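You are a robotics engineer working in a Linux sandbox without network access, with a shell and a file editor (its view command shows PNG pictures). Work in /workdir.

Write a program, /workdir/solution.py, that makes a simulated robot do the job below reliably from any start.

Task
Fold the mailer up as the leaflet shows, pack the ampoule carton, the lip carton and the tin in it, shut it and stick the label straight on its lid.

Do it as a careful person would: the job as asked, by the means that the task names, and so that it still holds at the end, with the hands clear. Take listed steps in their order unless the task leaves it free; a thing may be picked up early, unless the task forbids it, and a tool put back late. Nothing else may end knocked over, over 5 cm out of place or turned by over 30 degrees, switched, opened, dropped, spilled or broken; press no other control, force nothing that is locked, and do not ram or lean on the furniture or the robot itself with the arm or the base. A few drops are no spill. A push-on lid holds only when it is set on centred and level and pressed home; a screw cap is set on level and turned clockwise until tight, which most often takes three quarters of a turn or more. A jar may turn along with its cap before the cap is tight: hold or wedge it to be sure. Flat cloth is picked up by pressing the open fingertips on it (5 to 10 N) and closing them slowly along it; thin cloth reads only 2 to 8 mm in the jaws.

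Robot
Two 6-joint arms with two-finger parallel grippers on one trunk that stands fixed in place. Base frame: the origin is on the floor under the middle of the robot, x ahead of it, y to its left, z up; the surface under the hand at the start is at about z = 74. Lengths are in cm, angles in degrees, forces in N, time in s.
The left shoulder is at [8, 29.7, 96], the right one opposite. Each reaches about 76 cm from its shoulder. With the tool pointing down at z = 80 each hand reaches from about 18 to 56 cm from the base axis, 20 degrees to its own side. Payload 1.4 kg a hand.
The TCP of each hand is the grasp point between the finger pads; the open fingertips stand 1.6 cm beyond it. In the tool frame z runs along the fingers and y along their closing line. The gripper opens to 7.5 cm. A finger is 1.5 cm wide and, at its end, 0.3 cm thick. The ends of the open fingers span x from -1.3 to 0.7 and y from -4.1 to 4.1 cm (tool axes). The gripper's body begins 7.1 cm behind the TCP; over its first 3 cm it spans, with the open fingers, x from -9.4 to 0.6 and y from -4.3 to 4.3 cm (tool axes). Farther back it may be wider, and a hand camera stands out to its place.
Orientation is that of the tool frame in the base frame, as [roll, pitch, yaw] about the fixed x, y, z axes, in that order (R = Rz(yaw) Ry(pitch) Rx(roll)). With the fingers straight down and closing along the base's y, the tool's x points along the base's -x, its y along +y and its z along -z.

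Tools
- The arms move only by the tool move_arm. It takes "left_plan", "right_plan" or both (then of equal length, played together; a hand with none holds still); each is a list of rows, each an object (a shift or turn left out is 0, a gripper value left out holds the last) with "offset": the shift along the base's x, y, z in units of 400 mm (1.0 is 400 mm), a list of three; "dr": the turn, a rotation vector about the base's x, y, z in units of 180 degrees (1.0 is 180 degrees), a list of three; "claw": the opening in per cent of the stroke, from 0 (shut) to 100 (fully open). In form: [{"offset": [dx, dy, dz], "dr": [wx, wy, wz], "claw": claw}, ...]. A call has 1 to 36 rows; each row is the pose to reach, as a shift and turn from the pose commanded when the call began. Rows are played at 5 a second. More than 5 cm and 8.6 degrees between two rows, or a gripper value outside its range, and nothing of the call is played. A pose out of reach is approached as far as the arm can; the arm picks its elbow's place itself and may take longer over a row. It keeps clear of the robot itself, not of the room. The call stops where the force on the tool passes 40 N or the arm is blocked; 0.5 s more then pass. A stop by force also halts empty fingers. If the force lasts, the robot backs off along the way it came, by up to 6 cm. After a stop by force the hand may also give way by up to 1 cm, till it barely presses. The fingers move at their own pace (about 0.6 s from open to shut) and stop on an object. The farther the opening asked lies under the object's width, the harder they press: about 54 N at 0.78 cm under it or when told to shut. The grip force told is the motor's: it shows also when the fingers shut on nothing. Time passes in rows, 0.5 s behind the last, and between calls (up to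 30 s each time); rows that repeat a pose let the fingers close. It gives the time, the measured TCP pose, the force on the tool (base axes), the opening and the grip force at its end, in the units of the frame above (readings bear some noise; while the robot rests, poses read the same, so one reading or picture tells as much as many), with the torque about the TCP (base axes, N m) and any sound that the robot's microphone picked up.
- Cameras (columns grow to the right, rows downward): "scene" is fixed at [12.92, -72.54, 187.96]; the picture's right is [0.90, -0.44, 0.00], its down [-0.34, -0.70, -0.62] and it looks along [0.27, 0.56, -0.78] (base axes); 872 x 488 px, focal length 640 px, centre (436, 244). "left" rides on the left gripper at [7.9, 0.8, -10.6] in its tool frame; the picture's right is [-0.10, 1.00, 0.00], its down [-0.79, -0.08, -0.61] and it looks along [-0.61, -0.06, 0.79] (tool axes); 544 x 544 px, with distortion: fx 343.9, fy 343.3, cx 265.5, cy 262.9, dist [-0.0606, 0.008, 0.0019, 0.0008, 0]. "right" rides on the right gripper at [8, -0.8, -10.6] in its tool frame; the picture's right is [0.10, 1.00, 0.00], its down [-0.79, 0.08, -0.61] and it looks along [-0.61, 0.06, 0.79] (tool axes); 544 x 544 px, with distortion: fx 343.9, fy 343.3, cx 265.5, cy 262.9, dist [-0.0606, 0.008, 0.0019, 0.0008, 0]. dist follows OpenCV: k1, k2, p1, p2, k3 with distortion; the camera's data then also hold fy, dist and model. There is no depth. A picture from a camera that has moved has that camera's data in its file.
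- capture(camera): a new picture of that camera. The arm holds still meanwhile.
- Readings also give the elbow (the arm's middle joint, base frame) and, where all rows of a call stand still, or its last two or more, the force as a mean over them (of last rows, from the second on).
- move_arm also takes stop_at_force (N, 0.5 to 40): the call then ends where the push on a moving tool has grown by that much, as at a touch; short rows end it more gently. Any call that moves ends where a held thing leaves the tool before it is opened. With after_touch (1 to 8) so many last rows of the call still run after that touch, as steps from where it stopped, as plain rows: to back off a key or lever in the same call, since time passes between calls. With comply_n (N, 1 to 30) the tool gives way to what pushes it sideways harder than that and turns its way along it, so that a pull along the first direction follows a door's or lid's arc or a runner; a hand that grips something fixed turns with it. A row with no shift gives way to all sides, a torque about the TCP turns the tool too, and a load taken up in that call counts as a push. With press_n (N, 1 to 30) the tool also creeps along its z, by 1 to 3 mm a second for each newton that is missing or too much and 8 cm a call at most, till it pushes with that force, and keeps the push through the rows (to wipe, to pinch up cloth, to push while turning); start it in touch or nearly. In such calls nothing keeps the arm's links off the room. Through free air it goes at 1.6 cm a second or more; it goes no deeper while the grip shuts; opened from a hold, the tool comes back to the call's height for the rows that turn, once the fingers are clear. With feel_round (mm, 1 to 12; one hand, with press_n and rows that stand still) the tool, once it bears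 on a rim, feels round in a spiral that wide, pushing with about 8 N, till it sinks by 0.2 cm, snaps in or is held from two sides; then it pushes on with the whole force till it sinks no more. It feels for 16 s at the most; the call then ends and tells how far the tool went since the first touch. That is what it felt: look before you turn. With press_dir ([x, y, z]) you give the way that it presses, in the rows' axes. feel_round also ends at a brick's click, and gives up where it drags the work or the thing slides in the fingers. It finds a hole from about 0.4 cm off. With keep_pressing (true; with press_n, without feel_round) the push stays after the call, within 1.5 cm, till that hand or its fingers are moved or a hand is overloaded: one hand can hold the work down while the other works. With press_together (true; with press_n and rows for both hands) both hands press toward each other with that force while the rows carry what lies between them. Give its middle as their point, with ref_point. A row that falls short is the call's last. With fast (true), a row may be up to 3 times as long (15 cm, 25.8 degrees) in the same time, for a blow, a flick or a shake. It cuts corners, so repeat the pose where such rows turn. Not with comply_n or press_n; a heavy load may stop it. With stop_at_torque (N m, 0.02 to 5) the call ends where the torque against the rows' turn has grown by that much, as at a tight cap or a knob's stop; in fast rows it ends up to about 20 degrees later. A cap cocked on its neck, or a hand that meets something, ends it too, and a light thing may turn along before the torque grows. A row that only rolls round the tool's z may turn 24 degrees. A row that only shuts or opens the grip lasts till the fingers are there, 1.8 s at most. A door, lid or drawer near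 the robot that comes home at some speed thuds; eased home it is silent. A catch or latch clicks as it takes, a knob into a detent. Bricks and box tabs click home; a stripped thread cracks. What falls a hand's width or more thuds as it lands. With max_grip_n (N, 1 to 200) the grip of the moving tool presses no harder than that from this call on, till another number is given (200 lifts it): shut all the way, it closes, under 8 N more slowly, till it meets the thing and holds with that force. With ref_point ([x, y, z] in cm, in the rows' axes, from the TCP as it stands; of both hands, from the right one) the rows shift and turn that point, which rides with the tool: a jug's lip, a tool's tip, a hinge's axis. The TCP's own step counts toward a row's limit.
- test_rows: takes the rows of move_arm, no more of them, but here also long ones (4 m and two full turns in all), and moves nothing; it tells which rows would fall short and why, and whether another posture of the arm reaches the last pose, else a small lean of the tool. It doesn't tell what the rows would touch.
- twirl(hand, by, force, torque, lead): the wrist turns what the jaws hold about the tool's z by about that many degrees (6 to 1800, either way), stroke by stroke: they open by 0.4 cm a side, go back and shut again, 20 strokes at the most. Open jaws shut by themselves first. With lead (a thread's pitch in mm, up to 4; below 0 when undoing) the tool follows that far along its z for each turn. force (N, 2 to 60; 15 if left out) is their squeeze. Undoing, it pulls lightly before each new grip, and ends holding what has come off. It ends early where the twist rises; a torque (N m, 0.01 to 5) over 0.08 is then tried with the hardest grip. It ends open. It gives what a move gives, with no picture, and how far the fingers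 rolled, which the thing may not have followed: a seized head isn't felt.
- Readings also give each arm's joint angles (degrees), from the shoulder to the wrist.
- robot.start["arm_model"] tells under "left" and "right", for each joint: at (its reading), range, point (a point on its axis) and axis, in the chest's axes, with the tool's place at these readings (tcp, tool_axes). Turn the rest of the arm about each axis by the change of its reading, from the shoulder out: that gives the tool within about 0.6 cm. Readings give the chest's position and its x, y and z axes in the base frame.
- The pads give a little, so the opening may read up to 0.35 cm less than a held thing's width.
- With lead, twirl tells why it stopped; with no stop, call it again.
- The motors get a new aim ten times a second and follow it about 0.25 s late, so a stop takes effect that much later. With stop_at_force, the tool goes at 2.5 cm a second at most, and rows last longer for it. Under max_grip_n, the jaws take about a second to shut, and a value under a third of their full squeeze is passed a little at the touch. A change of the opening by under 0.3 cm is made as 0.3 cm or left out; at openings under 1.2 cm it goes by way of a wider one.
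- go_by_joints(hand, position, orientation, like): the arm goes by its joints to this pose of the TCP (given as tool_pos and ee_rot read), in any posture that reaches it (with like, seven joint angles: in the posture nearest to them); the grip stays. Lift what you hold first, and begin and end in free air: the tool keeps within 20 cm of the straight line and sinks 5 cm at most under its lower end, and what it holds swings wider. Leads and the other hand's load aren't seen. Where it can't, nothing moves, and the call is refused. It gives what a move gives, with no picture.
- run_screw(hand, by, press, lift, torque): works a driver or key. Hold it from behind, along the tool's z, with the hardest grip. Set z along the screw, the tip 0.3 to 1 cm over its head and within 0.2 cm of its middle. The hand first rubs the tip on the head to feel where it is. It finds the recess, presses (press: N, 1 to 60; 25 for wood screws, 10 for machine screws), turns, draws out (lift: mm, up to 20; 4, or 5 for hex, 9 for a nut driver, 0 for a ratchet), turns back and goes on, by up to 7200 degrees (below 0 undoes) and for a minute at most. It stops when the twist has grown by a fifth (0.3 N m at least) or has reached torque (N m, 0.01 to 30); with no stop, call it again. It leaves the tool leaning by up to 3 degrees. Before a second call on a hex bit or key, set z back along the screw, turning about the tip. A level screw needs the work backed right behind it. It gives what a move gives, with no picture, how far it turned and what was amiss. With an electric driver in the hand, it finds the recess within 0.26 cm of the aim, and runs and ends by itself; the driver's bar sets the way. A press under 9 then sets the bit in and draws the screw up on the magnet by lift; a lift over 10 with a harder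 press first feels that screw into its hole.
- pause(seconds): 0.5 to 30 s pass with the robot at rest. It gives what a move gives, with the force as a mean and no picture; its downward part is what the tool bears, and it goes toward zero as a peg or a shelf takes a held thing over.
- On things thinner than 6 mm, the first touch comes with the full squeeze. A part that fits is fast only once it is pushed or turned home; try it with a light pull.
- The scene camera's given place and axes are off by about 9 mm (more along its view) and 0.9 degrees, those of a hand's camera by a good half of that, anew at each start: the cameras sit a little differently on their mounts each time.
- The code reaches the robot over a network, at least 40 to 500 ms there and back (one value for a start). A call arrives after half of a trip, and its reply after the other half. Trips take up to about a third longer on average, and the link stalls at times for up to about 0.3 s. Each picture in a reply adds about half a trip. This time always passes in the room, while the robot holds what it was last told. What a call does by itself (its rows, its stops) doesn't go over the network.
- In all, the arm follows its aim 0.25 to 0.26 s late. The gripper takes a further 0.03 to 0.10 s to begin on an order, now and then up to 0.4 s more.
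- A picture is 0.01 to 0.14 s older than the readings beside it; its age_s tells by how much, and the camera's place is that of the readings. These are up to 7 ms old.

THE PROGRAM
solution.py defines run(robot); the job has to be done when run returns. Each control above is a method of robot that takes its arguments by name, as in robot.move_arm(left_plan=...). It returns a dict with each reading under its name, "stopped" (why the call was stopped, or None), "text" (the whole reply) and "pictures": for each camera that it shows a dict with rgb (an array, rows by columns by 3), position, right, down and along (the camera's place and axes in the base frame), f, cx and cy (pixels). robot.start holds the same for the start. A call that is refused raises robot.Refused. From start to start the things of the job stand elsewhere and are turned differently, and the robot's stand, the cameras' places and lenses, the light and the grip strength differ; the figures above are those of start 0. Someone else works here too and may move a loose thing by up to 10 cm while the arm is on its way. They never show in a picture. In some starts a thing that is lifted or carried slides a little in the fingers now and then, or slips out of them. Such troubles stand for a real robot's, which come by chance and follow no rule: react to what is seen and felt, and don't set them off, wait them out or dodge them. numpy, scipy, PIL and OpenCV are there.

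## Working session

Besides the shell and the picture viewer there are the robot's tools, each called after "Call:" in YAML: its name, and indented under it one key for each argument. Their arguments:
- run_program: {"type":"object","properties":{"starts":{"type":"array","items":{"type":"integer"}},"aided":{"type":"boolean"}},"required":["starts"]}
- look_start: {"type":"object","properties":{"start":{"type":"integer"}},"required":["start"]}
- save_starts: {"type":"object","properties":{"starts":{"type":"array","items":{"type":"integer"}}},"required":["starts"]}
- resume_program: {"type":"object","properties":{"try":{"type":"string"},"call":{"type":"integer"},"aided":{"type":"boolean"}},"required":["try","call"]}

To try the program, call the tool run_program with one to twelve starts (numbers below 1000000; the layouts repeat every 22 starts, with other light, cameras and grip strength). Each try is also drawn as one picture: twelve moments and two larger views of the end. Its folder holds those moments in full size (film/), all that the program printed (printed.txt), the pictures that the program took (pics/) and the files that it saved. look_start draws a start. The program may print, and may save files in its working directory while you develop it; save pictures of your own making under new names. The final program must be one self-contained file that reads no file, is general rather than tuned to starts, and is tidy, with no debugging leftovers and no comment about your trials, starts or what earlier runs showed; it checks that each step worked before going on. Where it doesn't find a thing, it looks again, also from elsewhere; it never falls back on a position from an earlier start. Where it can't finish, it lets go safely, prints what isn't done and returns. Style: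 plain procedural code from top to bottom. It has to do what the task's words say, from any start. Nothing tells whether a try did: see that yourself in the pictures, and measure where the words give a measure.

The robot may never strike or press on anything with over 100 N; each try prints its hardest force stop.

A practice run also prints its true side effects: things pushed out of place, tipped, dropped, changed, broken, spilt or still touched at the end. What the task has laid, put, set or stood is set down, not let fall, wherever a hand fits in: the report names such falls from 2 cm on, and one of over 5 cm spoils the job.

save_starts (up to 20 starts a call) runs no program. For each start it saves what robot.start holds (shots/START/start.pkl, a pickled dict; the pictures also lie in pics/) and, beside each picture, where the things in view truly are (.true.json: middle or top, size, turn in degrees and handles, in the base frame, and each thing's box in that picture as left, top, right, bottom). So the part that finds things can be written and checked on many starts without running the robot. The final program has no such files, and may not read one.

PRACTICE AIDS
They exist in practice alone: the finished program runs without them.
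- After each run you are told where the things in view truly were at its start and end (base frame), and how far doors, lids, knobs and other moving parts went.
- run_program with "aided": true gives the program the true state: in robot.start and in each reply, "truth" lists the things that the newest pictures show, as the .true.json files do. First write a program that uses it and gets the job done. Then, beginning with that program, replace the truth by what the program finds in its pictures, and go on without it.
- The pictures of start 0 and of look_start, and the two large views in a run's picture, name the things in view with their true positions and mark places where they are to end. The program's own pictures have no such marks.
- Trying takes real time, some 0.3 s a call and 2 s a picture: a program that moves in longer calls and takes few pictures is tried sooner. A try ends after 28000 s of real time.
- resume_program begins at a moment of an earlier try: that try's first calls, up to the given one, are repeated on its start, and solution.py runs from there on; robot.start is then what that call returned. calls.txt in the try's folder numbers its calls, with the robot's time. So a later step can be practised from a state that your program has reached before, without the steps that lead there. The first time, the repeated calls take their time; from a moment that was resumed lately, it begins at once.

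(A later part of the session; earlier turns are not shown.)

```bash
cd /workdir && cat src/55_lid.py src/44_ears.py
```

```text
# ---------------------------------------------------------------- the lid

LID = TUCK_V - LID_V
LID_PARTS = ['lid', 'tuck flap', 'left wing', 'right wing']


def lid_lean():
    """By how many degrees the lid leans forward from upright."""
    return S.folds['back wall'] + S.folds['lid'] - 90


def on_lid(hand, angle, place, R, gap=0.0, down=0.0, finger=None):
    """A waypoint that is given for the upright lid, from its hinge, and has turned forward with it by this angle."""
    turn = about(X, angle)
    return at(hand, lid_hinge() + turn @ place, turn @ R, gap, (0, 0, -down), finger)


def lid_hinge():
    return np.array([0, FLOOR_V + WALL * cos_sin(np.clip(S.folds['back wall'], 86, 91))[0], WALL + CARD / 2])


def hold_lid(hand, avoid):
    """Takes the standing lid from the side, across its flat wing, and sets it upright."""
    def make(lean, s):
        R = tool(lean, spin=90)
        return [on_lid(hand, angle, (7.6, 0, s) - back * R[:, 2], R, gap)
                for angle, back, gap in ((lid_lean(), 9.5, 4.5), (lid_lean(), 0, 4.5), (0, 0, 0))]
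    cloud = obstacles(without=['lid', hand + ' wing'], sweeps=[{'tuck flap': angle} for angle in (65, 95, 125)])
    chosen = choose(hand, make, cloud, swept(OTHER[hand], avoid), lean=(62, 66, 58), s=(4.6, 5.2))
    arrive({hand: make(**chosen)[0], OTHER[hand]: avoid[0]})
    look(hand)
    ways = make(**chosen)
    stroke(hand, ways[:2], cm=2.5)
    pinch(hand, 'lid')
    stroke(hand, ways[2:])
    S.folds['lid'] -= lid_lean()


def lid_flap_ways(hand, name, lean, along, end=128):
    """The tuck flap is creased only so far that it still springs against the front wall, which keeps the lid shut."""
    if name == 'tuck flap':
        return pinch_fold_ways(hand, lid_hinge() + (along, 0, LID), Z, -Y, tool(lean, spin=90), 5.1, S.folds[name], end)
    return pinch_fold_ways(hand, lid_hinge() + (WING_U + 0.2, 0, along), X, -Y, tool(lean, spin=90), 3.7, S.folds[name], depth=2)


def plan_lid_flap(hand, name):
    choices = dict(lean=(52, 60, 45), along=(1, 3)) if name == 'tuck flap' else dict(lean=(60, 64, 57), along=(4.6, 5.2))
    cloud = obstacles(without=[name, 'lid', hand + ' wing'])
    return choose(hand, lambda **choice: joined(lid_flap_ways(hand, name, **choice)), cloud, None, **choices)


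def fold_lid_flap(hand, name, pressed=0.0, **options):
    """Gives back the waypoints that let the flap go."""
    chosen = plan_lid_flap(hand, name)
    travel(hand, lid_flap_ways(hand, name, **chosen).enter[0])
    look(hand)
    ways = lid_flap_ways(hand, name, **chosen, **options)
    pinch_fold(hand, ways, pressed)
    if pressed and not 0.36 < reading(hand).gap < 1.2:
        raise Failed(f'the {name} did not fold over')
    return ways.leave


def fold_lid_flaps():
    """The right hand keeps hold of its wing, so as to steady the lid. Gives back the waypoints that let it go."""
    hold_lid('left', joined(lid_flap_ways('right', 'tuck flap', **plan_lid_flap('right', 'tuck flap'))))
    for end in (128, 134, 140):
        if S.folds['tuck flap'] < 54:
            stroke('right', fold_lid_flap('right', 'tuck flap', end=end))
            look('right', {'tuck flap': (62, 0, 30)})
    if S.folds['tuck flap'] < 48:
        raise Failed('the tuck flap did not take its crease')
    leave = fold_lid_flap('right', 'right wing', 0.4)
    S.folds['right wing'] = 172
    grip('left', 3.5)
    stroke('left', [shifted(S.aim['left'], -9.5 * S.aim['left'].R[:, 2])], cm=2.5, settle=0)
    stroke('left', fold_lid_flap('left', 'left wing', 0.8), max_grip_n=200)
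    look('left', {'left wing': (95, 20, 60)})
    return leave


def shutting_ways(hand, lean, u):
    """The open fingers sit over the lid's front corner and carry it down; one then presses the lid home."""
    def astride(angle, deep, force=0.0, behind=0.0):
        R = about(X, -min(angle + 8, 28)) @ tool(np.interp(angle, (0, 30), (lean, 20)), spin=90)
        gap = 3.9 / abs(R[1, 1])
        down = deep + gap * abs(R[2, 1]) - 0.5 * abs(R[2, 0])
        return on_lid(hand, angle, (u, CARD / 2 + behind, LID - down), R, gap + 0.3 * behind, force, Y)

    def on_top(angle, force, up=0.0):
        return on_lid(hand, angle, (u, CARD / 2 + 0.2 + up, 7.4), about(X, -7 - angle) @ tool(20, spin=90), 4.4, force, Y)
    first = np.clip(lid_lean(), 0, 52)
    return SimpleNamespace(
        over=[astride(first, -5, 0, 1.3), astride(first, -2, 0, 1.3), astride(first, -0.5, 3, 1.3)],
        enter=[astride(first, 0.7, 6, 0.7), astride(first, 1.7, 7)],
        carry=[astride(angle, np.interp(angle, (58, 68), (1.8, 1)), np.interp(angle, (15, 35), (6, 3.5)))
               for angle in (5, 15, 25, 35, 45, 52, 58, 63, 68) if angle > first],
        press=[on_top(70, 7), on_top(76, 8), on_top(83, 8), on_top(90, 10), on_top(90, 16)],
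        leave=[on_top(90, 6), on_top(90, 0), on_top(90, 0, 1.5), on_top(90, 0, 8)])


def shut_lid(leave):
    chosen = choose('left', lambda **choice: joined(shutting_ways('left', **choice)),
                    obstacles(without=[*LID_PARTS, 'front wall']), None, lean=(35, 25, 45), u=(2, 4))
    travel('left', shutting_ways('left', **chosen).over[0])
    look('left')
    ways = shutting_ways('left', **chosen)
    stroke('left', ways.over + ways.enter, cm=0.8)
    if leave:
        stroke('right', leave, max_grip_n=200)
        S.folds['right wing'] = 98
    S.unsure = ['lid']
    stroke('left', ways.carry + ways.press, cm=0.8, degrees=4, settle=4)
    stroke('left', ways.leave)
    S.folds.update({'lid': 91, 'tuck flap': 90})
    look('left', {'lid': (91, 70, 45)})


def shut_next():
    """Folds the lid's flaps if they need it, and shuts the lid. Tells whether that was still to do."""
    flaps_folded = S.folds['tuck flap'] > 42 and min(S.folds['left wing'], S.folds['right wing']) > 72
    if flaps_folded and lid_lean() > 78:
        return False
    make_room(unfit_for_lid)
    S.unsure = LID_PARTS if lid_lean() < 45 else ['lid']
    shut_lid([] if flaps_folded else fold_lid_flaps())
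    return True


# ---------------------------------------------------------------- folding flaps that stand

def lead_round(hand, ways):
    """Goes along waypoints whose push is a mere direction, never far ahead of the flap, with the force that it is felt to need.

    The hand that holds the mailer pushes against it.
    """
    def finger(way):
        return way.p + np.sign(ways[0].R[:, 1] @ ways[0].push) * way.gap / 2 * way.R[:, 1]
    holder, force, left = S.aim[OTHER[hand]], 0.0, ways
    for _ in range(22):
        push = force * left[0].push
        together({hand: [left[:4][-1]._replace(push=push)],
                  OTHER[hand]: [holder._replace(push=holder.push - 0.8 * push * (1, 1, 0))]}, 1.5)
        here = finger(as_true(hand, reading(hand)))
        left = list(dropwhile(lambda way: (here - finger(way)) @ way.push > 0, ways))
        if len(left) < 3:
            return
        force = np.clip(felt(hand) @ left[0].push, 0, 12)


def pinch_fold_ways(hand, hinge, runs, toward, R, radius, start, end=140, depth=0.0):
    """One open finger leads a standing flap round its hinge. Both then press it flat at this depth from the hinge, if any."""
    def way(angle, push=0.0, behind=0.5, room=1.0, radius=radius):
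        c, s = cos_sin(angle)
        height = radius * s - behind * c
        gap = (max(height, 0.6) if angle < 90 else height) + room
        return at(hand, hinge + runs * (radius * c + behind * s) + toward * height, R, gap, push * (toward * c - runs * s), toward)

    def off(near):
        return shifted(near, -6.5 * near.R[:, 2])
    first = min(start, 20) - 20
    entry = way(first, behind=1.3, room=2.2)
    parts = SimpleNamespace(enter=[off(entry), entry], carry=[way(angle, 1) for angle in np.arange(end, first + 15, -4)[::-1]])
    if depth:
        parts.close = [way(145, room=0.15)]
        parts.shut = [at(hand, hinge - depth * runs + 0.15 * toward, R)]
        parts.leave = [way(150, room=0.3, radius=depth + 0.5), way(130, radius=depth + 0.8), way(110), way(90, behind=1.0)]
    else:
        parts.close = [way(100)]
        parts.leave = [way(80), way(55, behind=1.0)]
    parts.leave.append(off(parts.leave[-1]))
    return parts


def pinch_fold(hand, ways, pressed=0.0):
    holder = S.aim[OTHER[hand]]
    stroke(hand, ways.enter, cm=2.5, settle=0)
    lead_round(hand, ways.carry)
    together({hand: ways.close, OTHER[hand]: [holder]})
    if pressed:
        stroke(hand, ways.shut, settle=round(5 * pressed), max_grip_n=40)


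def fold_front_ear(hand):
    make_room(unfit_for_front_ears, unfit_for_back_ears, unfit_for_left_wall)
    name = hand + ' front ear'

    def make(lean, forward):
        hinge = np.array([EAR_U + 0.3, -FLOOR_V - 0.15, 2.6])
        return pinch_fold_ways(hand, hinge, X, Y, tool(lean, forward, spin=90), 3.6, min(S.folds[name], -20), depth=2.7)
    chosen = choose(hand, lambda **choice: joined(make(**choice)), obstacles(without=[name, 'front wall']), None,
                    lean=(28, 20, 12), forward=(6, 0))
    S.unsure = [name, 'front wall']
    hold_front_wall(OTHER[hand], joined(make(**chosen)))
    look(hand)
    ways = make(**chosen)
    pinch_fold(hand, ways, pressed=1.0)
    stroke(hand, ways.leave, max_grip_n=200)
    look(hand, {name: (-30, 10, 50, 92)})
    release(OTHER[hand])


def fold_back_ear(hand):
    """The ear is folded flat on the lying back wall, so that it springs back to upright."""
    make_room(unfit_for_back_ears, unfit_for_left_wall)
    name, flap = hand + ' back ear', Flap(np.array([EAR_U, 8.5, 0]), X, 5.1)
    postures = [tool(0, forward, yaw) for yaw in (0, 15, 25) for forward in (8, 15, 22)]
    chosen = choose(hand, lambda **choice: joined(scoop_ways(hand, flap, **choice)), obstacles(without=[name]), None,
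                    R=postures, leans=[(45, 45), (35, 40), (25, 35)])
    S.unsure = [name]
    pry_up(hand, name, flap, postures, [(3, 4), (5, 3.5)], joined(scoop_ways(hand, flap, **chosen)), [{name: 90}, {name: 130}])
    ways = scoop_ways(hand, flap, **chosen)
    stroke(hand, ways.enter[:1], cm=3, settle=0)
    stroke(hand, ways.enter[1:] + ways.carry, settle=8)
    stroke(hand, ways.leave, cm=1.8)
    look(hand, {name: (20, 55, 96)})
    let_go(OTHER[hand])
```

```bash
cd /workdir && cat src/10_arm.py src/20_mailer.py
```

```text
"""Folds the mailer, packs the three goods in it, shuts it and sticks the label on its lid.

Lengths are in cm, angles in degrees and forces in N. Places on the mailer are given as
(u, v, z): u along the floor to the right, v toward the lid, z above the table. A hand's
strokes are written as for the right hand, and mirrored in u for the left.
"""
import re
from collections import namedtuple
from itertools import dropwhile, product
from types import SimpleNamespace

import cv2
import numpy as np
from scipy.optimize import least_squares
from scipy.spatial import cKDTree
from scipy.spatial.transform import Rotation

HANDS = ('left', 'right')
OTHER = {'left': 'right', 'right': 'left'}
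OUTWARD = {'left': -1, 'right': 1}
TABLE = 74.0
X, Y, Z = np.eye(3)
S = SimpleNamespace()


class Failed(Exception):
    """A step that could not be done."""


# ---------------------------------------------------------------- geometry

def about(axis, degrees):
    return Rotation.from_rotvec(np.multiply.outer(degrees, axis), degrees=True).as_matrix()


def turn_between(a, b):
    """The rotation vector, in degrees, that takes orientation a to b."""
    return Rotation.from_matrix(b @ np.swapaxes(a, -1, -2)).as_rotvec(degrees=True)


def turned(vector):
    return Rotation.from_rotvec(vector, degrees=True).as_matrix()


def cos_sin(degrees):
    return np.cos(np.radians(degrees)), np.sin(np.radians(degrees))


def wrap(degrees, period=360):
    return (degrees + period / 2) % period - period / 2


def length(vectors):
    return np.linalg.norm(vectors, axis=-1)


# ---------------------------------------------------------------- the arms

LIMITS = np.array([[-148, 173], [-88, 118], [22, 175], [-88, 88], [2, 178], [-118, 118]], float)
STIFFNESS = np.array([80, 80, 80, 10, 10, 10.0])
JOINT_FRICTION = np.array([0.3, 0.9, 0.55, 0.45, 0.4, 0.4])
TOOL_DOWN = np.diag([-1.0, 1.0, -1.0])
FINGERTIP = 1.6
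WRIST_TO_TIP = np.array([4.4, 0, 16.63 + FINGERTIP])
FULL_GAP, PALM, MOST_STRAIN = 7.5, 8.7, 19.5
BEAM, SHOULDER_RADIUS = (16.3, 88.7), 6.5


def row_of_balls(link, first, last, radius, count):
    return [(link, *centre, radius) for centre in np.linspace(first, last, count)]


# Link (upper arm, forearm, wrist, hand), centre in that link's frame and radius.
ARM_BALLS = np.array(
    row_of_balls(0, (0, 0, 13), (0, 0, 26.4), 4.2, 3)
    + row_of_balls(1, (0, 0, 0), (2.3, 0, 6), 5.5, 2)
    + row_of_balls(1, (4, 0, 7), (21, 0, 5), 3.2, 6)
    + row_of_balls(1, (24.6, 0, 6), (24.6, 0, 6), 4.6, 1)
    + row_of_balls(1, (26.5, -4, 6), (26.5, 4, 6), 1.6, 2)
    + row_of_balls(2, (8, -2, 1), (8, -2, 1), 2.2, 1)
    + row_of_balls(2, (0.4, 0, 6), (4.5, 0, 2.6), 2.9, 3)
    + row_of_balls(2, (5, 0, 0), (7.2, 0, -1.2), 2.8, 2)
    + row_of_balls(2, (7.5, 0, 1), (7.5, 0, 2.4), 2.6, 2)
    + row_of_balls(3, (-4.4, 0, -19.6), (-4.4, 0, -13.6), 3.0, 3)
    + row_of_balls(3, (-8, -2.9, -10.2), (-0.8, -2.9, -10.2), 1.6, 4)
    + row_of_balls(3, (-8, 2.9, -10.2), (-0.8, 2.9, -10.2), 1.6, 4)
    + row_of_balls(3, (-8, 0, -10.2), (-0.8, 0, -10.2), 1.6, 2)
    + row_of_balls(3, (1, 0, -13.1), (6, 0, -13.1), 1.2, 3)
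    + row_of_balls(3, (8.5, 0, -13), (8.5, 0, -13), 2.2, 1))
# A finger and its link as balls: centre from the fingertip, and radius.
FINGER_BALLS = np.array([(0, 0.15, -0.5, 0.5), (-0.4, 0.3, -2, 0.7), (0, 0.5, -4, 0.7), (-2.3, 0.5, -4, 0.7),
                         (-0.2, 0.8, -6.6, 0.9), (-2.2, 0.8, -6.6, 0.9), (-4.2, 0.8, -6.6, 0.9), (-4.2, 3.1, -8, 0.8)])

NO_LOAD = np.zeros((0, 4))
# An arm's error: the offsets of its six joints, and a shift and a turn of the fingertips in the base frame.
NO_ERROR = np.zeros(12)

# A waypoint: the middle between the fingertips, the tool's axes, the push and the opening.
Way = namedtuple('Way', 'p R push gap')


def shoulder(hand):
    return np.array([6, -30.0 * OUTWARD[hand], 96])


def joints_for(hand, p, R):
    """Joint angles for stacks of fingertip poses; an elbow angle of zero marks those out of reach."""
    side = -OUTWARD[hand]
    wrist = p - R @ WRIST_TO_TIP - shoulder(hand)
    azimuth = np.degrees(np.arctan2(wrist[:, 1], wrist[:, 0]))
    pitch, roll, spin = Rotation.from_matrix(about(Z, -azimuth) @ R @ TOOL_DOWN).as_euler('YXZ', degrees=True).T
    out = length(wrist[:, :2]) - 2 + 7.4 * cos_sin(pitch)[1]
    up = wrist[:, 2] + 7.4 * cos_sin(pitch)[0]
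    upper, fore = 26.4, np.hypot(24.5, 6)
    cosine = (out ** 2 + up ** 2 - upper ** 2 - fore ** 2) / (2 * upper * fore)
    bend = np.arccos(np.clip(cosine, -1, 1))
    second = np.degrees(np.arctan2(out, up) - np.arctan2(fore * np.sin(bend), upper + fore * np.cos(bend)))
    third = np.degrees(bend + np.arctan2(6, 24.5)) - 100 * np.maximum(cosine - 1, 0)
    return np.column_stack([-side * azimuth, second, third, pitch - second - third + 180, 90 + side * roll, side * spin])


def link_frames(hand, q, error):
    """Origins and axes of the upper arm, the forearm, the wrist and the fingertips."""
    side, q = -OUTWARD[hand], q + error[:6]
    swing = about(Z, -side * q[:, 0])
    upper = swing @ about(Y, q[:, 1])
    fore = upper @ about(Y, q[:, 2] - 90)
    wrist = fore @ about(Y, q[:, 3] - 90)
    tool = wrist @ about(X, side * (q[:, 4] - 90)) @ about(Z, side * q[:, 5]) @ TOOL_DOWN
    root = shoulder(hand) + error[6:9] + swing @ [2, 0, 0]
    elbow = root + upper @ [0, 0, 26.4]
    joint = elbow + fore @ [24.5, 0, 6] + wrist @ [0, 0, -7.4]
    return np.stack([root, elbow, joint, joint + tool @ WRIST_TO_TIP], 1), np.stack([upper, fore, wrist, turned(error[9:]) @ tool], 1)


def tip_poses(hand, q, error=NO_ERROR):
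    origins, axes = link_frames(hand, q, error)
    return origins[:, 3], axes[:, 3]


def joints_of(hand, ways, error=NO_ERROR):
    return joints_for(hand, np.array([w.p for w in ways]) - error[6:9], turned(-error[9:]) @ np.array([w.R for w in ways])) - error[:6]


def as_true(hand, way):
    """Where the fingertips truly are when they read like this."""
    p, R = tip_poses(hand, joints_of(hand, [way]), S.error[hand])
    return way._replace(p=p[0], R=R[0])


def as_read(hand, way):
    p, R = tip_poses(hand, joints_of(hand, [way], S.error[hand]))
    return way._replace(p=p[0], R=R[0])


def yielding(hand, q):
    """By how many degrees each joint gives way to one newton on the hand, along each axis."""
    def point(joints):
        p, R = tip_poses(hand, joints)
        return p - S.bears_at[hand] * R[:, :, 2]
    levers = np.stack([point(q + nudge) - point(q) for nudge in 0.01 * np.eye(6)], 1) / np.radians(0.01) / 100
    return np.degrees(levers / STIFFNESS[:, None])


def loaded_joints(hand, ways):
    """The joint angles of the waypoints, those to command so that the soft joints give their push, and the strain of that.

    An arm that trails its command by too much is stopped as blocked, so a push is cut down to what the arm can give.
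    """
    q, push = joints_of(hand, ways, S.error[hand]), np.array([w.push for w in ways])
    if not push.any():
        return q, q, 0.0
    give = np.einsum('njk,nk->nj', yielding(hand, q), push)
    (p, R), (pushed, bent) = tip_poses(hand, q), tip_poses(hand, q + give)
    strain = np.maximum(length(turn_between(R, bent)), 1.47 * length(pushed - p))
    return q, q + give * (MOST_STRAIN / np.maximum(strain, MOST_STRAIN))[:, None], strain.max()


def limit_margin(q):
    return min((q - LIMITS[:, 0]).min(), (LIMITS[:, 1] - q).min())


def arm_balls(hand, q, gaps, error):
    """Centres (row, ball, xyz) and radii of the balls that fill the arm, then its fingers, then what they hold."""
    origins, axes = link_frames(hand, q, error)
    link = ARM_BALLS[:, 0].astype(int)
    centres = [origins[:, link] + np.einsum('nbij,bj->nbi', axes[:, link], ARM_BALLS[:, 1:4])]
    for side in (-1, 1):
        local = (FINGER_BALLS[:, :3] + np.multiply.outer(gaps, Y / 2)[:, None]) * (1, side, 1)
        centres.append(origins[:, 3:] + np.einsum('nij,nbj->nbi', axes[:, 3], local))
    load = S.load[hand]
    centres.append(origins[:, 3:] + np.einsum('nij,bj->nbi', axes[:, 3], load[:, :3]))
    return np.concatenate(centres, 1), np.r_[ARM_BALLS[:, 4], FINGER_BALLS[:, 3], FINGER_BALLS[:, 3], load[:, 3]]


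def between(a, b, share):
    return Way(a.p + share * (b.p - a.p), turned(share * turn_between(a.R, b.R)) @ a.R,
               a.push + share * (b.push - a.push), a.gap + share * (b.gap - a.gap))


def steps_between(a, b, cm, degrees):
    return max(1, int(np.ceil(max(length(b.p - a.p) / cm, length(turn_between(a.R, b.R)) / degrees,
                                  length(b.push - a.push) / 8, abs(b.gap - a.gap) / (1.2 * cm)))))


def filled(plans, cm, degrees):
    """The hands' waypoints with steps between them, in equal number for each hand."""
    dense = {hand: [ways[0]] for hand, ways in plans.items()}
    for k in range(1, len(next(iter(plans.values())))):
        count = max(steps_between(ways[k - 1], ways[k], cm, degrees) for ways in plans.values())
        for hand, ways in plans.items():
            dense[hand] += [between(ways[k - 1], ways[k], (i + 1) / count) for i in range(count)]
    return dense


# ---------------------------------------------------------------- moving

def reading(hand):
    """The fingertips' pose as the robot reads it."""
    R = Rotation.from_euler('xyz', S.reply[hand + '_ee_rot'], degrees=True).as_matrix()
    return Way(S.reply[hand + '_tool_pos'] + FINGERTIP * R[:, 2], R, np.zeros(3), S.reply[hand + '_finger_gap'])


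def felt(hand):
    """The push of the fingertips, from how far the joints lag behind their command."""
    now, sent = joints_of(hand, [reading(hand), S.sent[hand]])
    return np.linalg.lstsq(yielding(hand, now[None])[0], sent - now - S.lead[hand] * JOINT_FRICTION)[0]


def stay(hand):
    """The hand is to stay where it has got to, without pushing."""
    S.aim[hand], S.lead[hand] = as_true(hand, reading(hand))._replace(gap=S.sent[hand].gap), np.zeros(6)


def commands(hand, ways):
    """Poses to command for these waypoints, ahead of them by the load and by the joints' friction."""
    q = loaded_joints(hand, ways)[1]
    if limit_margin(q[1:]) < -3:
        raise Failed(f'the {hand} hand cannot reach a place')
    leads = [S.lead[hand]]
    for step in np.diff(q, axis=0):
        leads.append(np.clip(leads[-1] + step / 0.25, -1, 1))
    S.lead[hand] = leads[-1]
    q = np.clip(q + np.array(leads) * JOINT_FRICTION, LIMITS[:, 0] + 0.5, LIMITS[:, 1] - 0.5)
    poses = [Way(p, R, np.zeros(3), w.gap) for p, R, w in zip(*tip_poses(hand, q), ways)]
    return [S.sent[hand]] + poses[1:]


def row_for(origin, way):
    shift = way.p - origin.p - FINGERTIP * (way.R[:, 2] - origin.R[:, 2])
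    return {'offset': (shift / 40).tolist(), 'dr': (turn_between(origin.R, way.R) / 180).tolist(),
            'claw': float(np.clip(100 * way.gap / FULL_GAP, 0, 100))}


def shortfalls():
    """For each hand that fell short in the last call: the row, and by how many centimetres and degrees."""
    found = re.findall(r'(left|right) hand out of reach.*?row (\d+).*?short by ([\d.]+) cm and ([\d.]+)', S.reply['text'])
    return {hand: (int(row), float(cm), float(degrees)) for hand, row, cm, degrees in found}


def cut_short(last, row, cm, degrees):
    """The pose that a hand was sent to in place of a row that it could not take."""
    step = row_for(last, row)
    size, miss = max((40 * length(step['offset']), cm), (18 * length(step['dr']), degrees / 10))
    return between(last, row, max(1 - miss / max(size, 0.01), 0))._replace(gap=row.gap)


def move(plans, cm=3.5, degrees=7, settle=1, carrying=False, **options):
    """Takes the hands through their waypoints together. Tells whether they got there.

    Card that slides off a finger, a jolt or a row that falls a little short also ends a call. The hands then go on,
    unless a thing that is being carried may be lost.
    """
    dense = filled({hand: [S.aim[hand], *ways] for hand, ways in plans.items()}, cm, degrees)
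    rows = {hand: commands(hand, ways) for hand, ways in dense.items()}
    rows = {hand: ways + ways[-1:] * settle for hand, ways in rows.items()}
    patience = 8
    while len(rows[next(iter(rows))]) > 1:
        rows = filled({hand: [S.sent[hand], *ways[1:]] for hand, ways in rows.items()}, 4.6, 8.3)
        S.reply = S.robot.move_arm(**{hand + '_plan': [row_for(ways[0], w) for w in ways[1:37]]
                                      for hand, ways in rows.items()}, **options)
        S.clicks += S.reply['text'].count('click')
        stopped, short = S.reply['stopped'] or '', shortfalls()
        played = min([36, len(rows[next(iter(rows))]) - 1] + [row for row, _, _ in short.values()])
        if stopped:
            row = re.search(r'row (\d+)', stopped)
            played = max(int(row[1]) - 2, 0) if row else 0
            patience -= 9 if carrying or not row else 1 if 'left the tool' in stopped else 3 if 'force' in stopped else 5
            rows = {hand: rows.get(hand, [S.sent[hand]] * len(rows[next(iter(rows))])) for hand in HANDS}
            S.sent = {hand: reading(hand)._replace(gap=rows[hand][played + 1].gap) for hand in HANDS}
        else:
            S.sent.update({hand: ways[played] for hand, ways in rows.items()})
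            for hand, (_, short_cm, short_degrees) in short.items():
                S.sent[hand] = cut_short(*rows[hand][played - 1:played + 1], short_cm, short_degrees)
                patience -= 9 if short_cm > 3.5 or short_degrees > 9 else 0.3 + 0.5 * short_cm
        if patience < 0:
            S.wariness = min(S.wariness + 0.6 * bool(short), 1.2)
            for hand in rows:
                stay(hand)
            return False
        rows = {hand: ways[played:] for hand, ways in rows.items()}
    S.aim.update({hand: ways[-1] for hand, ways in plans.items()})
    return True


def together(plans, cm=1.2, **options):
    if not move(plans, cm, **options):
        raise Failed('a hand was stopped on its way')


def stroke(hand, ways, cm=1.2, **options):
    together({hand: ways}, cm, **options)


def grip(hand, gap, force=200, wait=0):
    stroke(hand, [S.aim[hand]._replace(gap=gap)], cm=FULL_GAP, settle=1 + round(5 * wait), max_grip_n=force)


def true_up(hand):
    """In free air a hand rests where it is sent. If it does not, a row was cut short, and the command is put right."""
    p, R = tip_poses(hand, joints_of(hand, [reading(hand)]) + S.lead[hand] * JOINT_FRICTION)
    if length(p[0] - S.sent[hand].p) > 0.6 or length(turn_between(R[0], S.sent[hand].R)) > 2.5:
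        S.sent[hand] = S.sent[hand]._replace(p=p[0], R=R[0])
        stroke(hand, [S.aim[hand]])


def forget_load(hand):
    S.held.pop(hand, None)
    S.load[hand] = NO_LOAD


def shifted(way, shift):
    return way._replace(p=way.p + shift, push=np.zeros(3))


# ---------------------------------------------------------------- the mailer

CARD = 0.3
FLOOR_U, FLOOR_V, WALL = 10.33, 5.65, 6.8
EAR_U, TOP_U, INNER_U, FLAP_U = 10.0, 17.12, 17.8, 24.32
LID_V, TUCK_V, WING_U = 12.45, 23.38, 9.25
EAR = np.array([(EAR_U, 6.03), (15.1, 6.03), (15.1, 10.75), (12.7, 12.1), (EAR_U, 12.2)])
WING = np.array([(WING_U, 12.72), (10.2, 12.85), (11.4, 13.35), (13.05, 14.7), (15.02, 17.3), (15.02, 20.7), (WING_U, 22.85)])
NOTCH = np.array([(-1.15, 0), (-0.95, 0.55), (-0.55, 0.92), (0, 1.05), (0.55, 0.92), (0.95, 0.55), (1.15, 0)]) - (0, LID_V)
TAB = np.array([(FLAP_U, 1.85), (FLAP_U + 0.25, 2.2), (FLAP_U + 0.25, 3.65), (FLAP_U, 4.0)])

# A panel: the one it hangs on, a point of its hinge, the way it runs from there, and its flat outline.
Panel = namedtuple('Panel', 'parent hinge runs outline')


def rectangle(u0, u1, v0, v1):
    return np.array([(u0, v0), (u1, v0), (u1, v1), (u0, v1)])


def blank_panels():
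    panels = {
        'floor': Panel(None, (0, 0), Y, rectangle(-FLOOR_U, FLOOR_U, -FLOOR_V, FLOOR_V)),
        'front wall': Panel('floor', (0, -FLOOR_V), -Y, np.vstack([rectangle(EAR_U, -EAR_U, -FLOOR_V, -LID_V)[[3, 0, 1, 2]], NOTCH])),
        'back wall': Panel('floor', (0, FLOOR_V), Y, rectangle(-EAR_U, EAR_U, FLOOR_V, LID_V)),
        'lid': Panel('back wall', (0, LID_V), Y, rectangle(-WING_U, WING_U, LID_V, TUCK_V)),
        'tuck flap': Panel('lid', (0, TUCK_V), Y, np.array([(-8.75, TUCK_V), (8.75, TUCK_V), (8.75, 27.5), (8.2, 28.9),
                                                           (6.8, 29.5), (-6.8, 29.5), (-8.2, 28.9), (-8.75, 27.5)]))}
    for side, s in OUTWARD.items():
        for name, parent, hinge, outline in (
                ('front ear', 'front wall', EAR_U, EAR * (1, -1)),
                ('back ear', 'back wall', EAR_U, EAR),
                ('wing', 'lid', WING_U, WING),
                ('outer wall', 'floor', FLOOR_U, rectangle(FLOOR_U, TOP_U, -FLOOR_V, FLOOR_V)),
                ('wall top', side + ' outer wall', TOP_U, rectangle(TOP_U, INNER_U, -5.35, 5.35)),
                ('inner wall', side + ' wall top', INNER_U,
                 np.array([(INNER_U, -5.3), (FLAP_U, -5), *TAB[::-1] * (1, -1), *TAB, (FLAP_U, 5), (INNER_U, 5.3)]))):
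            panels[f'{side} {name}'] = Panel(parent, (s * hinge, 0), s * X, outline * (s, 1))
    return panels


PANELS = blank_panels()
SLOTS = [rectangle(9.42, 9.88, 1.77, 4.12) * signs for signs in product((-1, 1), (-1, 1))]


def panel_frames(folds):
    """For each panel the turn and shift that take its flat outline to its place on the mailer."""
    frames = {None: (np.eye(3), CARD / 2 * Z)}
    for name, panel in PANELS.items():
        R, t = frames[panel.parent]
        fold, hinge = about(np.cross(panel.runs, Z), folds.get(name, 0.0)), np.array([*panel.hinge, 0])
        frames[name] = R @ fold, t + R @ (hinge - fold @ hinge)
    return frames


def grid_in(outline, step):
    low, high = outline.min(0), outline.max(0)
    axes = [np.linspace(a, b, int(np.ceil((b - a) / step)) + 1) for a, b in zip(low, high)]
    contour = outline.astype(np.float32)
    return np.array([p for p in product(*axes) if cv2.pointPolygonTest(contour, p, True) > -0.2])


def along_outline(outline, step):
    return np.vstack([np.linspace(a, b, int(np.ceil(length(b - a) / step)), endpoint=False)
                      for a, b in zip(outline, np.roll(outline, -1, 0))])


PANEL_POINTS = {name: grid_in(panel.outline, 1.3) for name, panel in PANELS.items()}
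BLANK_OUTLINE = np.pad(np.vstack([along_outline(panel.outline, 3) for panel in PANELS.values()]), ((0, 0), (0, 1)))


def placed(pose, points):
    """Points of a thing's own frame in the base frame, for its pose (x, y, yaw) on the table."""
    return np.asarray(points) @ about(Z, pose[2]).T + (pose[0], pose[1], TABLE)


def mailer_points(folds, without=()):
    frames = panel_frames(folds)
    return placed(S.mailer, np.vstack([points @ frames[name][0][:, :2].T + frames[name][1]
                                       for name, points in PANEL_POINTS.items() if name not in without]))


def edge_height(name):
    R, t = panel_frames(S.folds)[name]
    return (PANEL_POINTS[name] @ R[:, :2].T + t)[:, 2].max()


def tool(lean=0, forward=0, yaw=0, spin=0):
    """Tool axes on the mailer. At zero the fingers point down and close along u, with the camera in front.

    The hand leans out to its own side and the fingers point forward; a spin of 90 puts the camera outside.
    """
    return about(Z, -yaw) @ about(Y, lean) @ about(X, forward) @ about(Z, spin + 90) @ TOOL_DOWN


def at(hand, place, R, gap=0.0, push=(0, 0, 0), finger=None, pose=None):
    """A waypoint on the mailer, mirrored for the left hand.

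    With finger (a direction), it is the tip of the finger on that side that comes to the place.
    """
    place = np.array(place, float)
    if finger is not None:
        place -= np.sign(R[:, 1] @ finger) * gap / 2 * R[:, 1]
    pose = S.mailer if pose is None else pose
    to_base = about(Z, pose[2]) @ np.diag([OUTWARD[hand], 1, 1])
    return Way(placed(pose, np.zeros(3)) + to_base @ place, to_base @ R @ np.diag([1, OUTWARD[hand], 1]), to_base @ np.array(push, float), gap)


def dip(R):
    """How far the lowest corner of the shut fingers lies under the middle of their tips."""
    return 0.5 * abs(R[2, 0]) + 0.3 * abs(R[2, 1])


def tip_on_mailer(hand):
    offset = as_true(hand, reading(hand)).p - placed(S.mailer, np.zeros(3))
    return offset @ about(Z, S.mailer[2]) * (OUTWARD[hand], 1, 1)


# ---------------------------------------------------------------- choosing postures and routes

CLUTTER_TOP, FEEDER_TOP = 1.5, 7.5
SIZES = {'feeder': (12, 11.8), 'label': (8, 11)}


def obstacles(without=(), sweeps=()):
    """Points of all that stands on the table, with the mailer also in the given further states of folding."""
    clouds = [mailer_points({**S.folds, **folds}, without) for folds in ({}, *sweeps)]
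    for name, (width, depth) in SIZES.items():
        if name in S.places and name not in without:
            top = grid_in(rectangle(-width / 2, width / 2, -depth / 2, depth / 2), 1.5)
            clouds += [placed(S.places[name], np.c_[top, np.full(len(top), z)]) for z in np.arange(FEEDER_TOP + 0.3, 4, -1.5)]
    if 'clutter' not in without:
        clouds.append(S.clutter + CLUTTER_TOP * Z)
    points = np.vstack([*clouds, shoulder('left') - 50 * X])
    return cKDTree(points[points[:, 2] > TABLE + 0.9])


def swept(hand, ways):
    """The balls that the arm fills along these waypoints, as it stands and as it is commanded."""
    dense = filled({hand: list(ways)}, 3, 10)[hand]
    (q, commanded, strain), gaps = loaded_joints(hand, dense), [w.gap for w in dense]
    centres, radii = arm_balls(hand, q, gaps, S.error[hand])
    q, centres = np.vstack([q, commanded]), np.vstack([centres, arm_balls(hand, commanded, gaps, NO_ERROR)[0]])
    trees = {radius: cKDTree(centres[:, radii == radius].reshape(-1, 3)) for radius in np.unique(radii)}
    return SimpleNamespace(q=q, centres=centres, radii=radii, real=len(dense), strain=strain, trees=trees)


def room_for(arm, cloud, other):
    """For each step, the least room between an arm and the table, the things on it, the robot's body and the other arm."""
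    centres = arm.centres[:arm.real]
    rooms = [(cloud.query(centres, distance_upper_bound=9)[0] - arm.radii).min(1),
             (centres[..., 2] - TABLE - arm.radii)[:, :len(ARM_BALLS)].min(1)]
    ahead, above = arm.centres[:, 5:, 0] - BEAM[0], arm.centres[:, 5:, 2] - BEAM[1]
    own = [np.hypot(np.maximum(ahead, 0), np.maximum(above, 0)) + np.minimum(np.maximum(ahead, above), 0) - arm.radii[5:],
           length(abs(arm.centres[:, 14:, :2]) - shoulder('left')[:2]) - SHOULDER_RADIUS - arm.radii[14:]]
    for radius, tree in other.trees.items() if other else ():
        own.append(tree.query(arm.centres, distance_upper_bound=radius + 10)[0] - arm.radii - radius - 1)
    return np.concatenate([*rooms, np.hstack(own).min(1) - S.wariness]).reshape(-1, arm.real).min(0)


def trouble(hand, ways, cloud, other):
    """A cost that grows as the waypoints near the joints' limits, a stretched arm, a strained wrist or a collision."""
    arm = swept(hand, ways)
    margin = limit_margin(arm.q)
    if margin < 1:
        return 1000 - margin
    room = room_for(arm, cloud, other).min()
    return (max(7 - margin, 0) + 0.015 * max(55 - arm.q[:, 2].min(), 0) ** 2 + 0.3 * max(arm.strain - 13, 0)
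            + max(arm.strain - MOST_STRAIN, 0) + 4 * max(1.5 - room, 0) + 30 * max(0.3 - room, 0))


def standing(hand):
    return swept(hand, [S.aim[hand]])


def choose(hand, make, cloud, other, **choices):
    """The arguments for make whose waypoints are the least trouble. Of each choice the first is liked best."""
    ranked = sorted(product(*(enumerate(values) for values in choices.values())), key=lambda c: sum(k for k, _ in c))
    best, least = None, np.inf
    for combination in ranked:
        cost = 0.5 * sum(k for k, _ in combination)
        if cost >= least:
            break
        arguments = dict(zip(choices, (value for _, value in combination)))
        cost += trouble(hand, make(**arguments), cloud, other)
        if cost < least:
            best, least = arguments, cost
    if least >= 1000:
        raise Failed(f'the {hand} hand finds no posture for its work')
    return best


def by_joints(hand, nodes):
    """Waypoints that lead from node to node evenly in all joints."""
    q = joints_of(hand, nodes, S.error[hand])
    ways = []
    for k, node in enumerate(nodes[1:]):
        if 0 in (k, len(nodes) - 2 - k) and length(node.p - nodes[k].p) == 0:
            continue
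        count = steps_between(nodes[k], node, 3, 6)
        inner = tip_poses(hand, np.linspace(q[k], q[k + 1], count + 1), S.error[hand])
        gaps = np.linspace(nodes[k].gap, node.gap, count + 1)
        ways += [Way(p, R, np.zeros(3), gap) for p, R, gap in zip(*inner, gaps)][1:-1] + [node]
    return ways


def parked(hand, gap):
    return Way(np.array([31, -27.0 * OUTWARD[hand], TABLE + 20]), TOOL_DOWN, np.zeros(3), gap)


def travel(hand, goal, **options):
    """Goes through free air by the most direct route that keeps clear."""
    here = shifted(S.aim[hand], 0)
    cloud, other, out = obstacles(), standing(OTHER[hand]), -OUTWARD[hand] * Y
    detours = [0 * Z, 5 * Z, 5 * out + 2 * Z, 3 * Z - 6 * X, 11 * Z, 7 * out + 3 * Z - 8 * X, 9 * Z - 7 * X, 12 * out + 6 * Z - 4 * X,
               2 * Z - 17 * X]
    best, least = None, np.inf
    for first, last in sorted(product(detours, detours), key=lambda pair: length(np.array(pair)).sum()):
        cost = 0.15 * (length(first) + length(last))
        if cost >= least:
            break
        ways = by_joints(hand, [here, shifted(here, first), shifted(goal, last), goal])
        arm = swept(hand, [here, *ways])
        if limit_margin(arm.q) > -2:
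            room = room_for(arm, cloud, other)
            cost += (np.maximum(3 - room, 0) ** 2).sum() + 30 * max(0.5 - room.min(), 0) + max(3 - limit_margin(arm.q), 0)
            if cost < least:
                best, least = ways, cost
    if best is None:
        raise Failed(f'the {hand} hand finds no way to its work')
    stroke(hand, best, cm=4, degrees=8, **options)
    true_up(hand)


def park(hand):
    travel(hand, parked(hand, S.aim[hand].gap))


def arrive(goals):
    """Brings both hands to their goals, the one first that the other is less in the way of."""
    cloud = obstacles()
    costs = {hand: trouble(hand, [goal], cloud, standing(OTHER[hand])) for hand, goal in goals.items()}
    order = sorted(goals, key=costs.get)
    if costs[order[0]] > 6:
        park(order[1])
    for hand in order:
        travel(hand, goals[hand])
```

```bash
cd /workdir && ls runs | tail -12; for s in 3:540.6 10:663.7 11:681.7 21:594.5; do n=${s%%:*}; t=${s##*:}; echo "--- $n $t"; grep -n -B1 -A1 " $t" runs/073_start$n/calls.txt | cut -c1-150; done; tail -c 400 solution.py
```

```text
072_start0
072_start13
072_start17
072_start3
073_start0
073_start10
073_start11
073_start13
073_start17
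073_start21
073_start3
073_start6
--- 3 540.6
311-311 539.0 s move_arm
312:312 540.6 s move_arm
313-313 540.7 s capture
--- 10 663.7
361-361 662.0 s move_arm
362:362 663.7 s move_arm
363-363 663.8 s capture
--- 11 681.7
373-373 680.1 s move_arm
374:374 681.7 s move_arm
375-375 681.8 s capture
--- 21 594.5
291-291 592.6 s move_arm
292:292 594.5 s move_arm
293-293 594.8 s capture
MzMzMzNR0AMAAAAAAAAR0BXwAAAAAAAZWqFAQAAXZRdlChHQEcZmZmZmZpHQAwAAAAAAABHQFhMzMzMzM1lYWpWAQAAjAV0dXJuc5RqWAEAAF2UKEc/lHrhR64Ue0e/8AAAAAAAAEcAAAAAAAAAAGVqWgEAAF2UKEdARwAAAAAAAEdADAAAAAAAAEdAVvmZmZmZmmVqXAEAAEeAAAAAAAAAAGpdAQAAXZQoR0BWgAAAAAAARwAAAAAAAAAAZXV1h5Qu'}
if DRY:
    run(Dry(int(sys.argv[1]))); builtins.print('dry ok', S.reply['time_s'], 's', S.robot.n, 'calls', len(S.robot.looks), 'looks')
```

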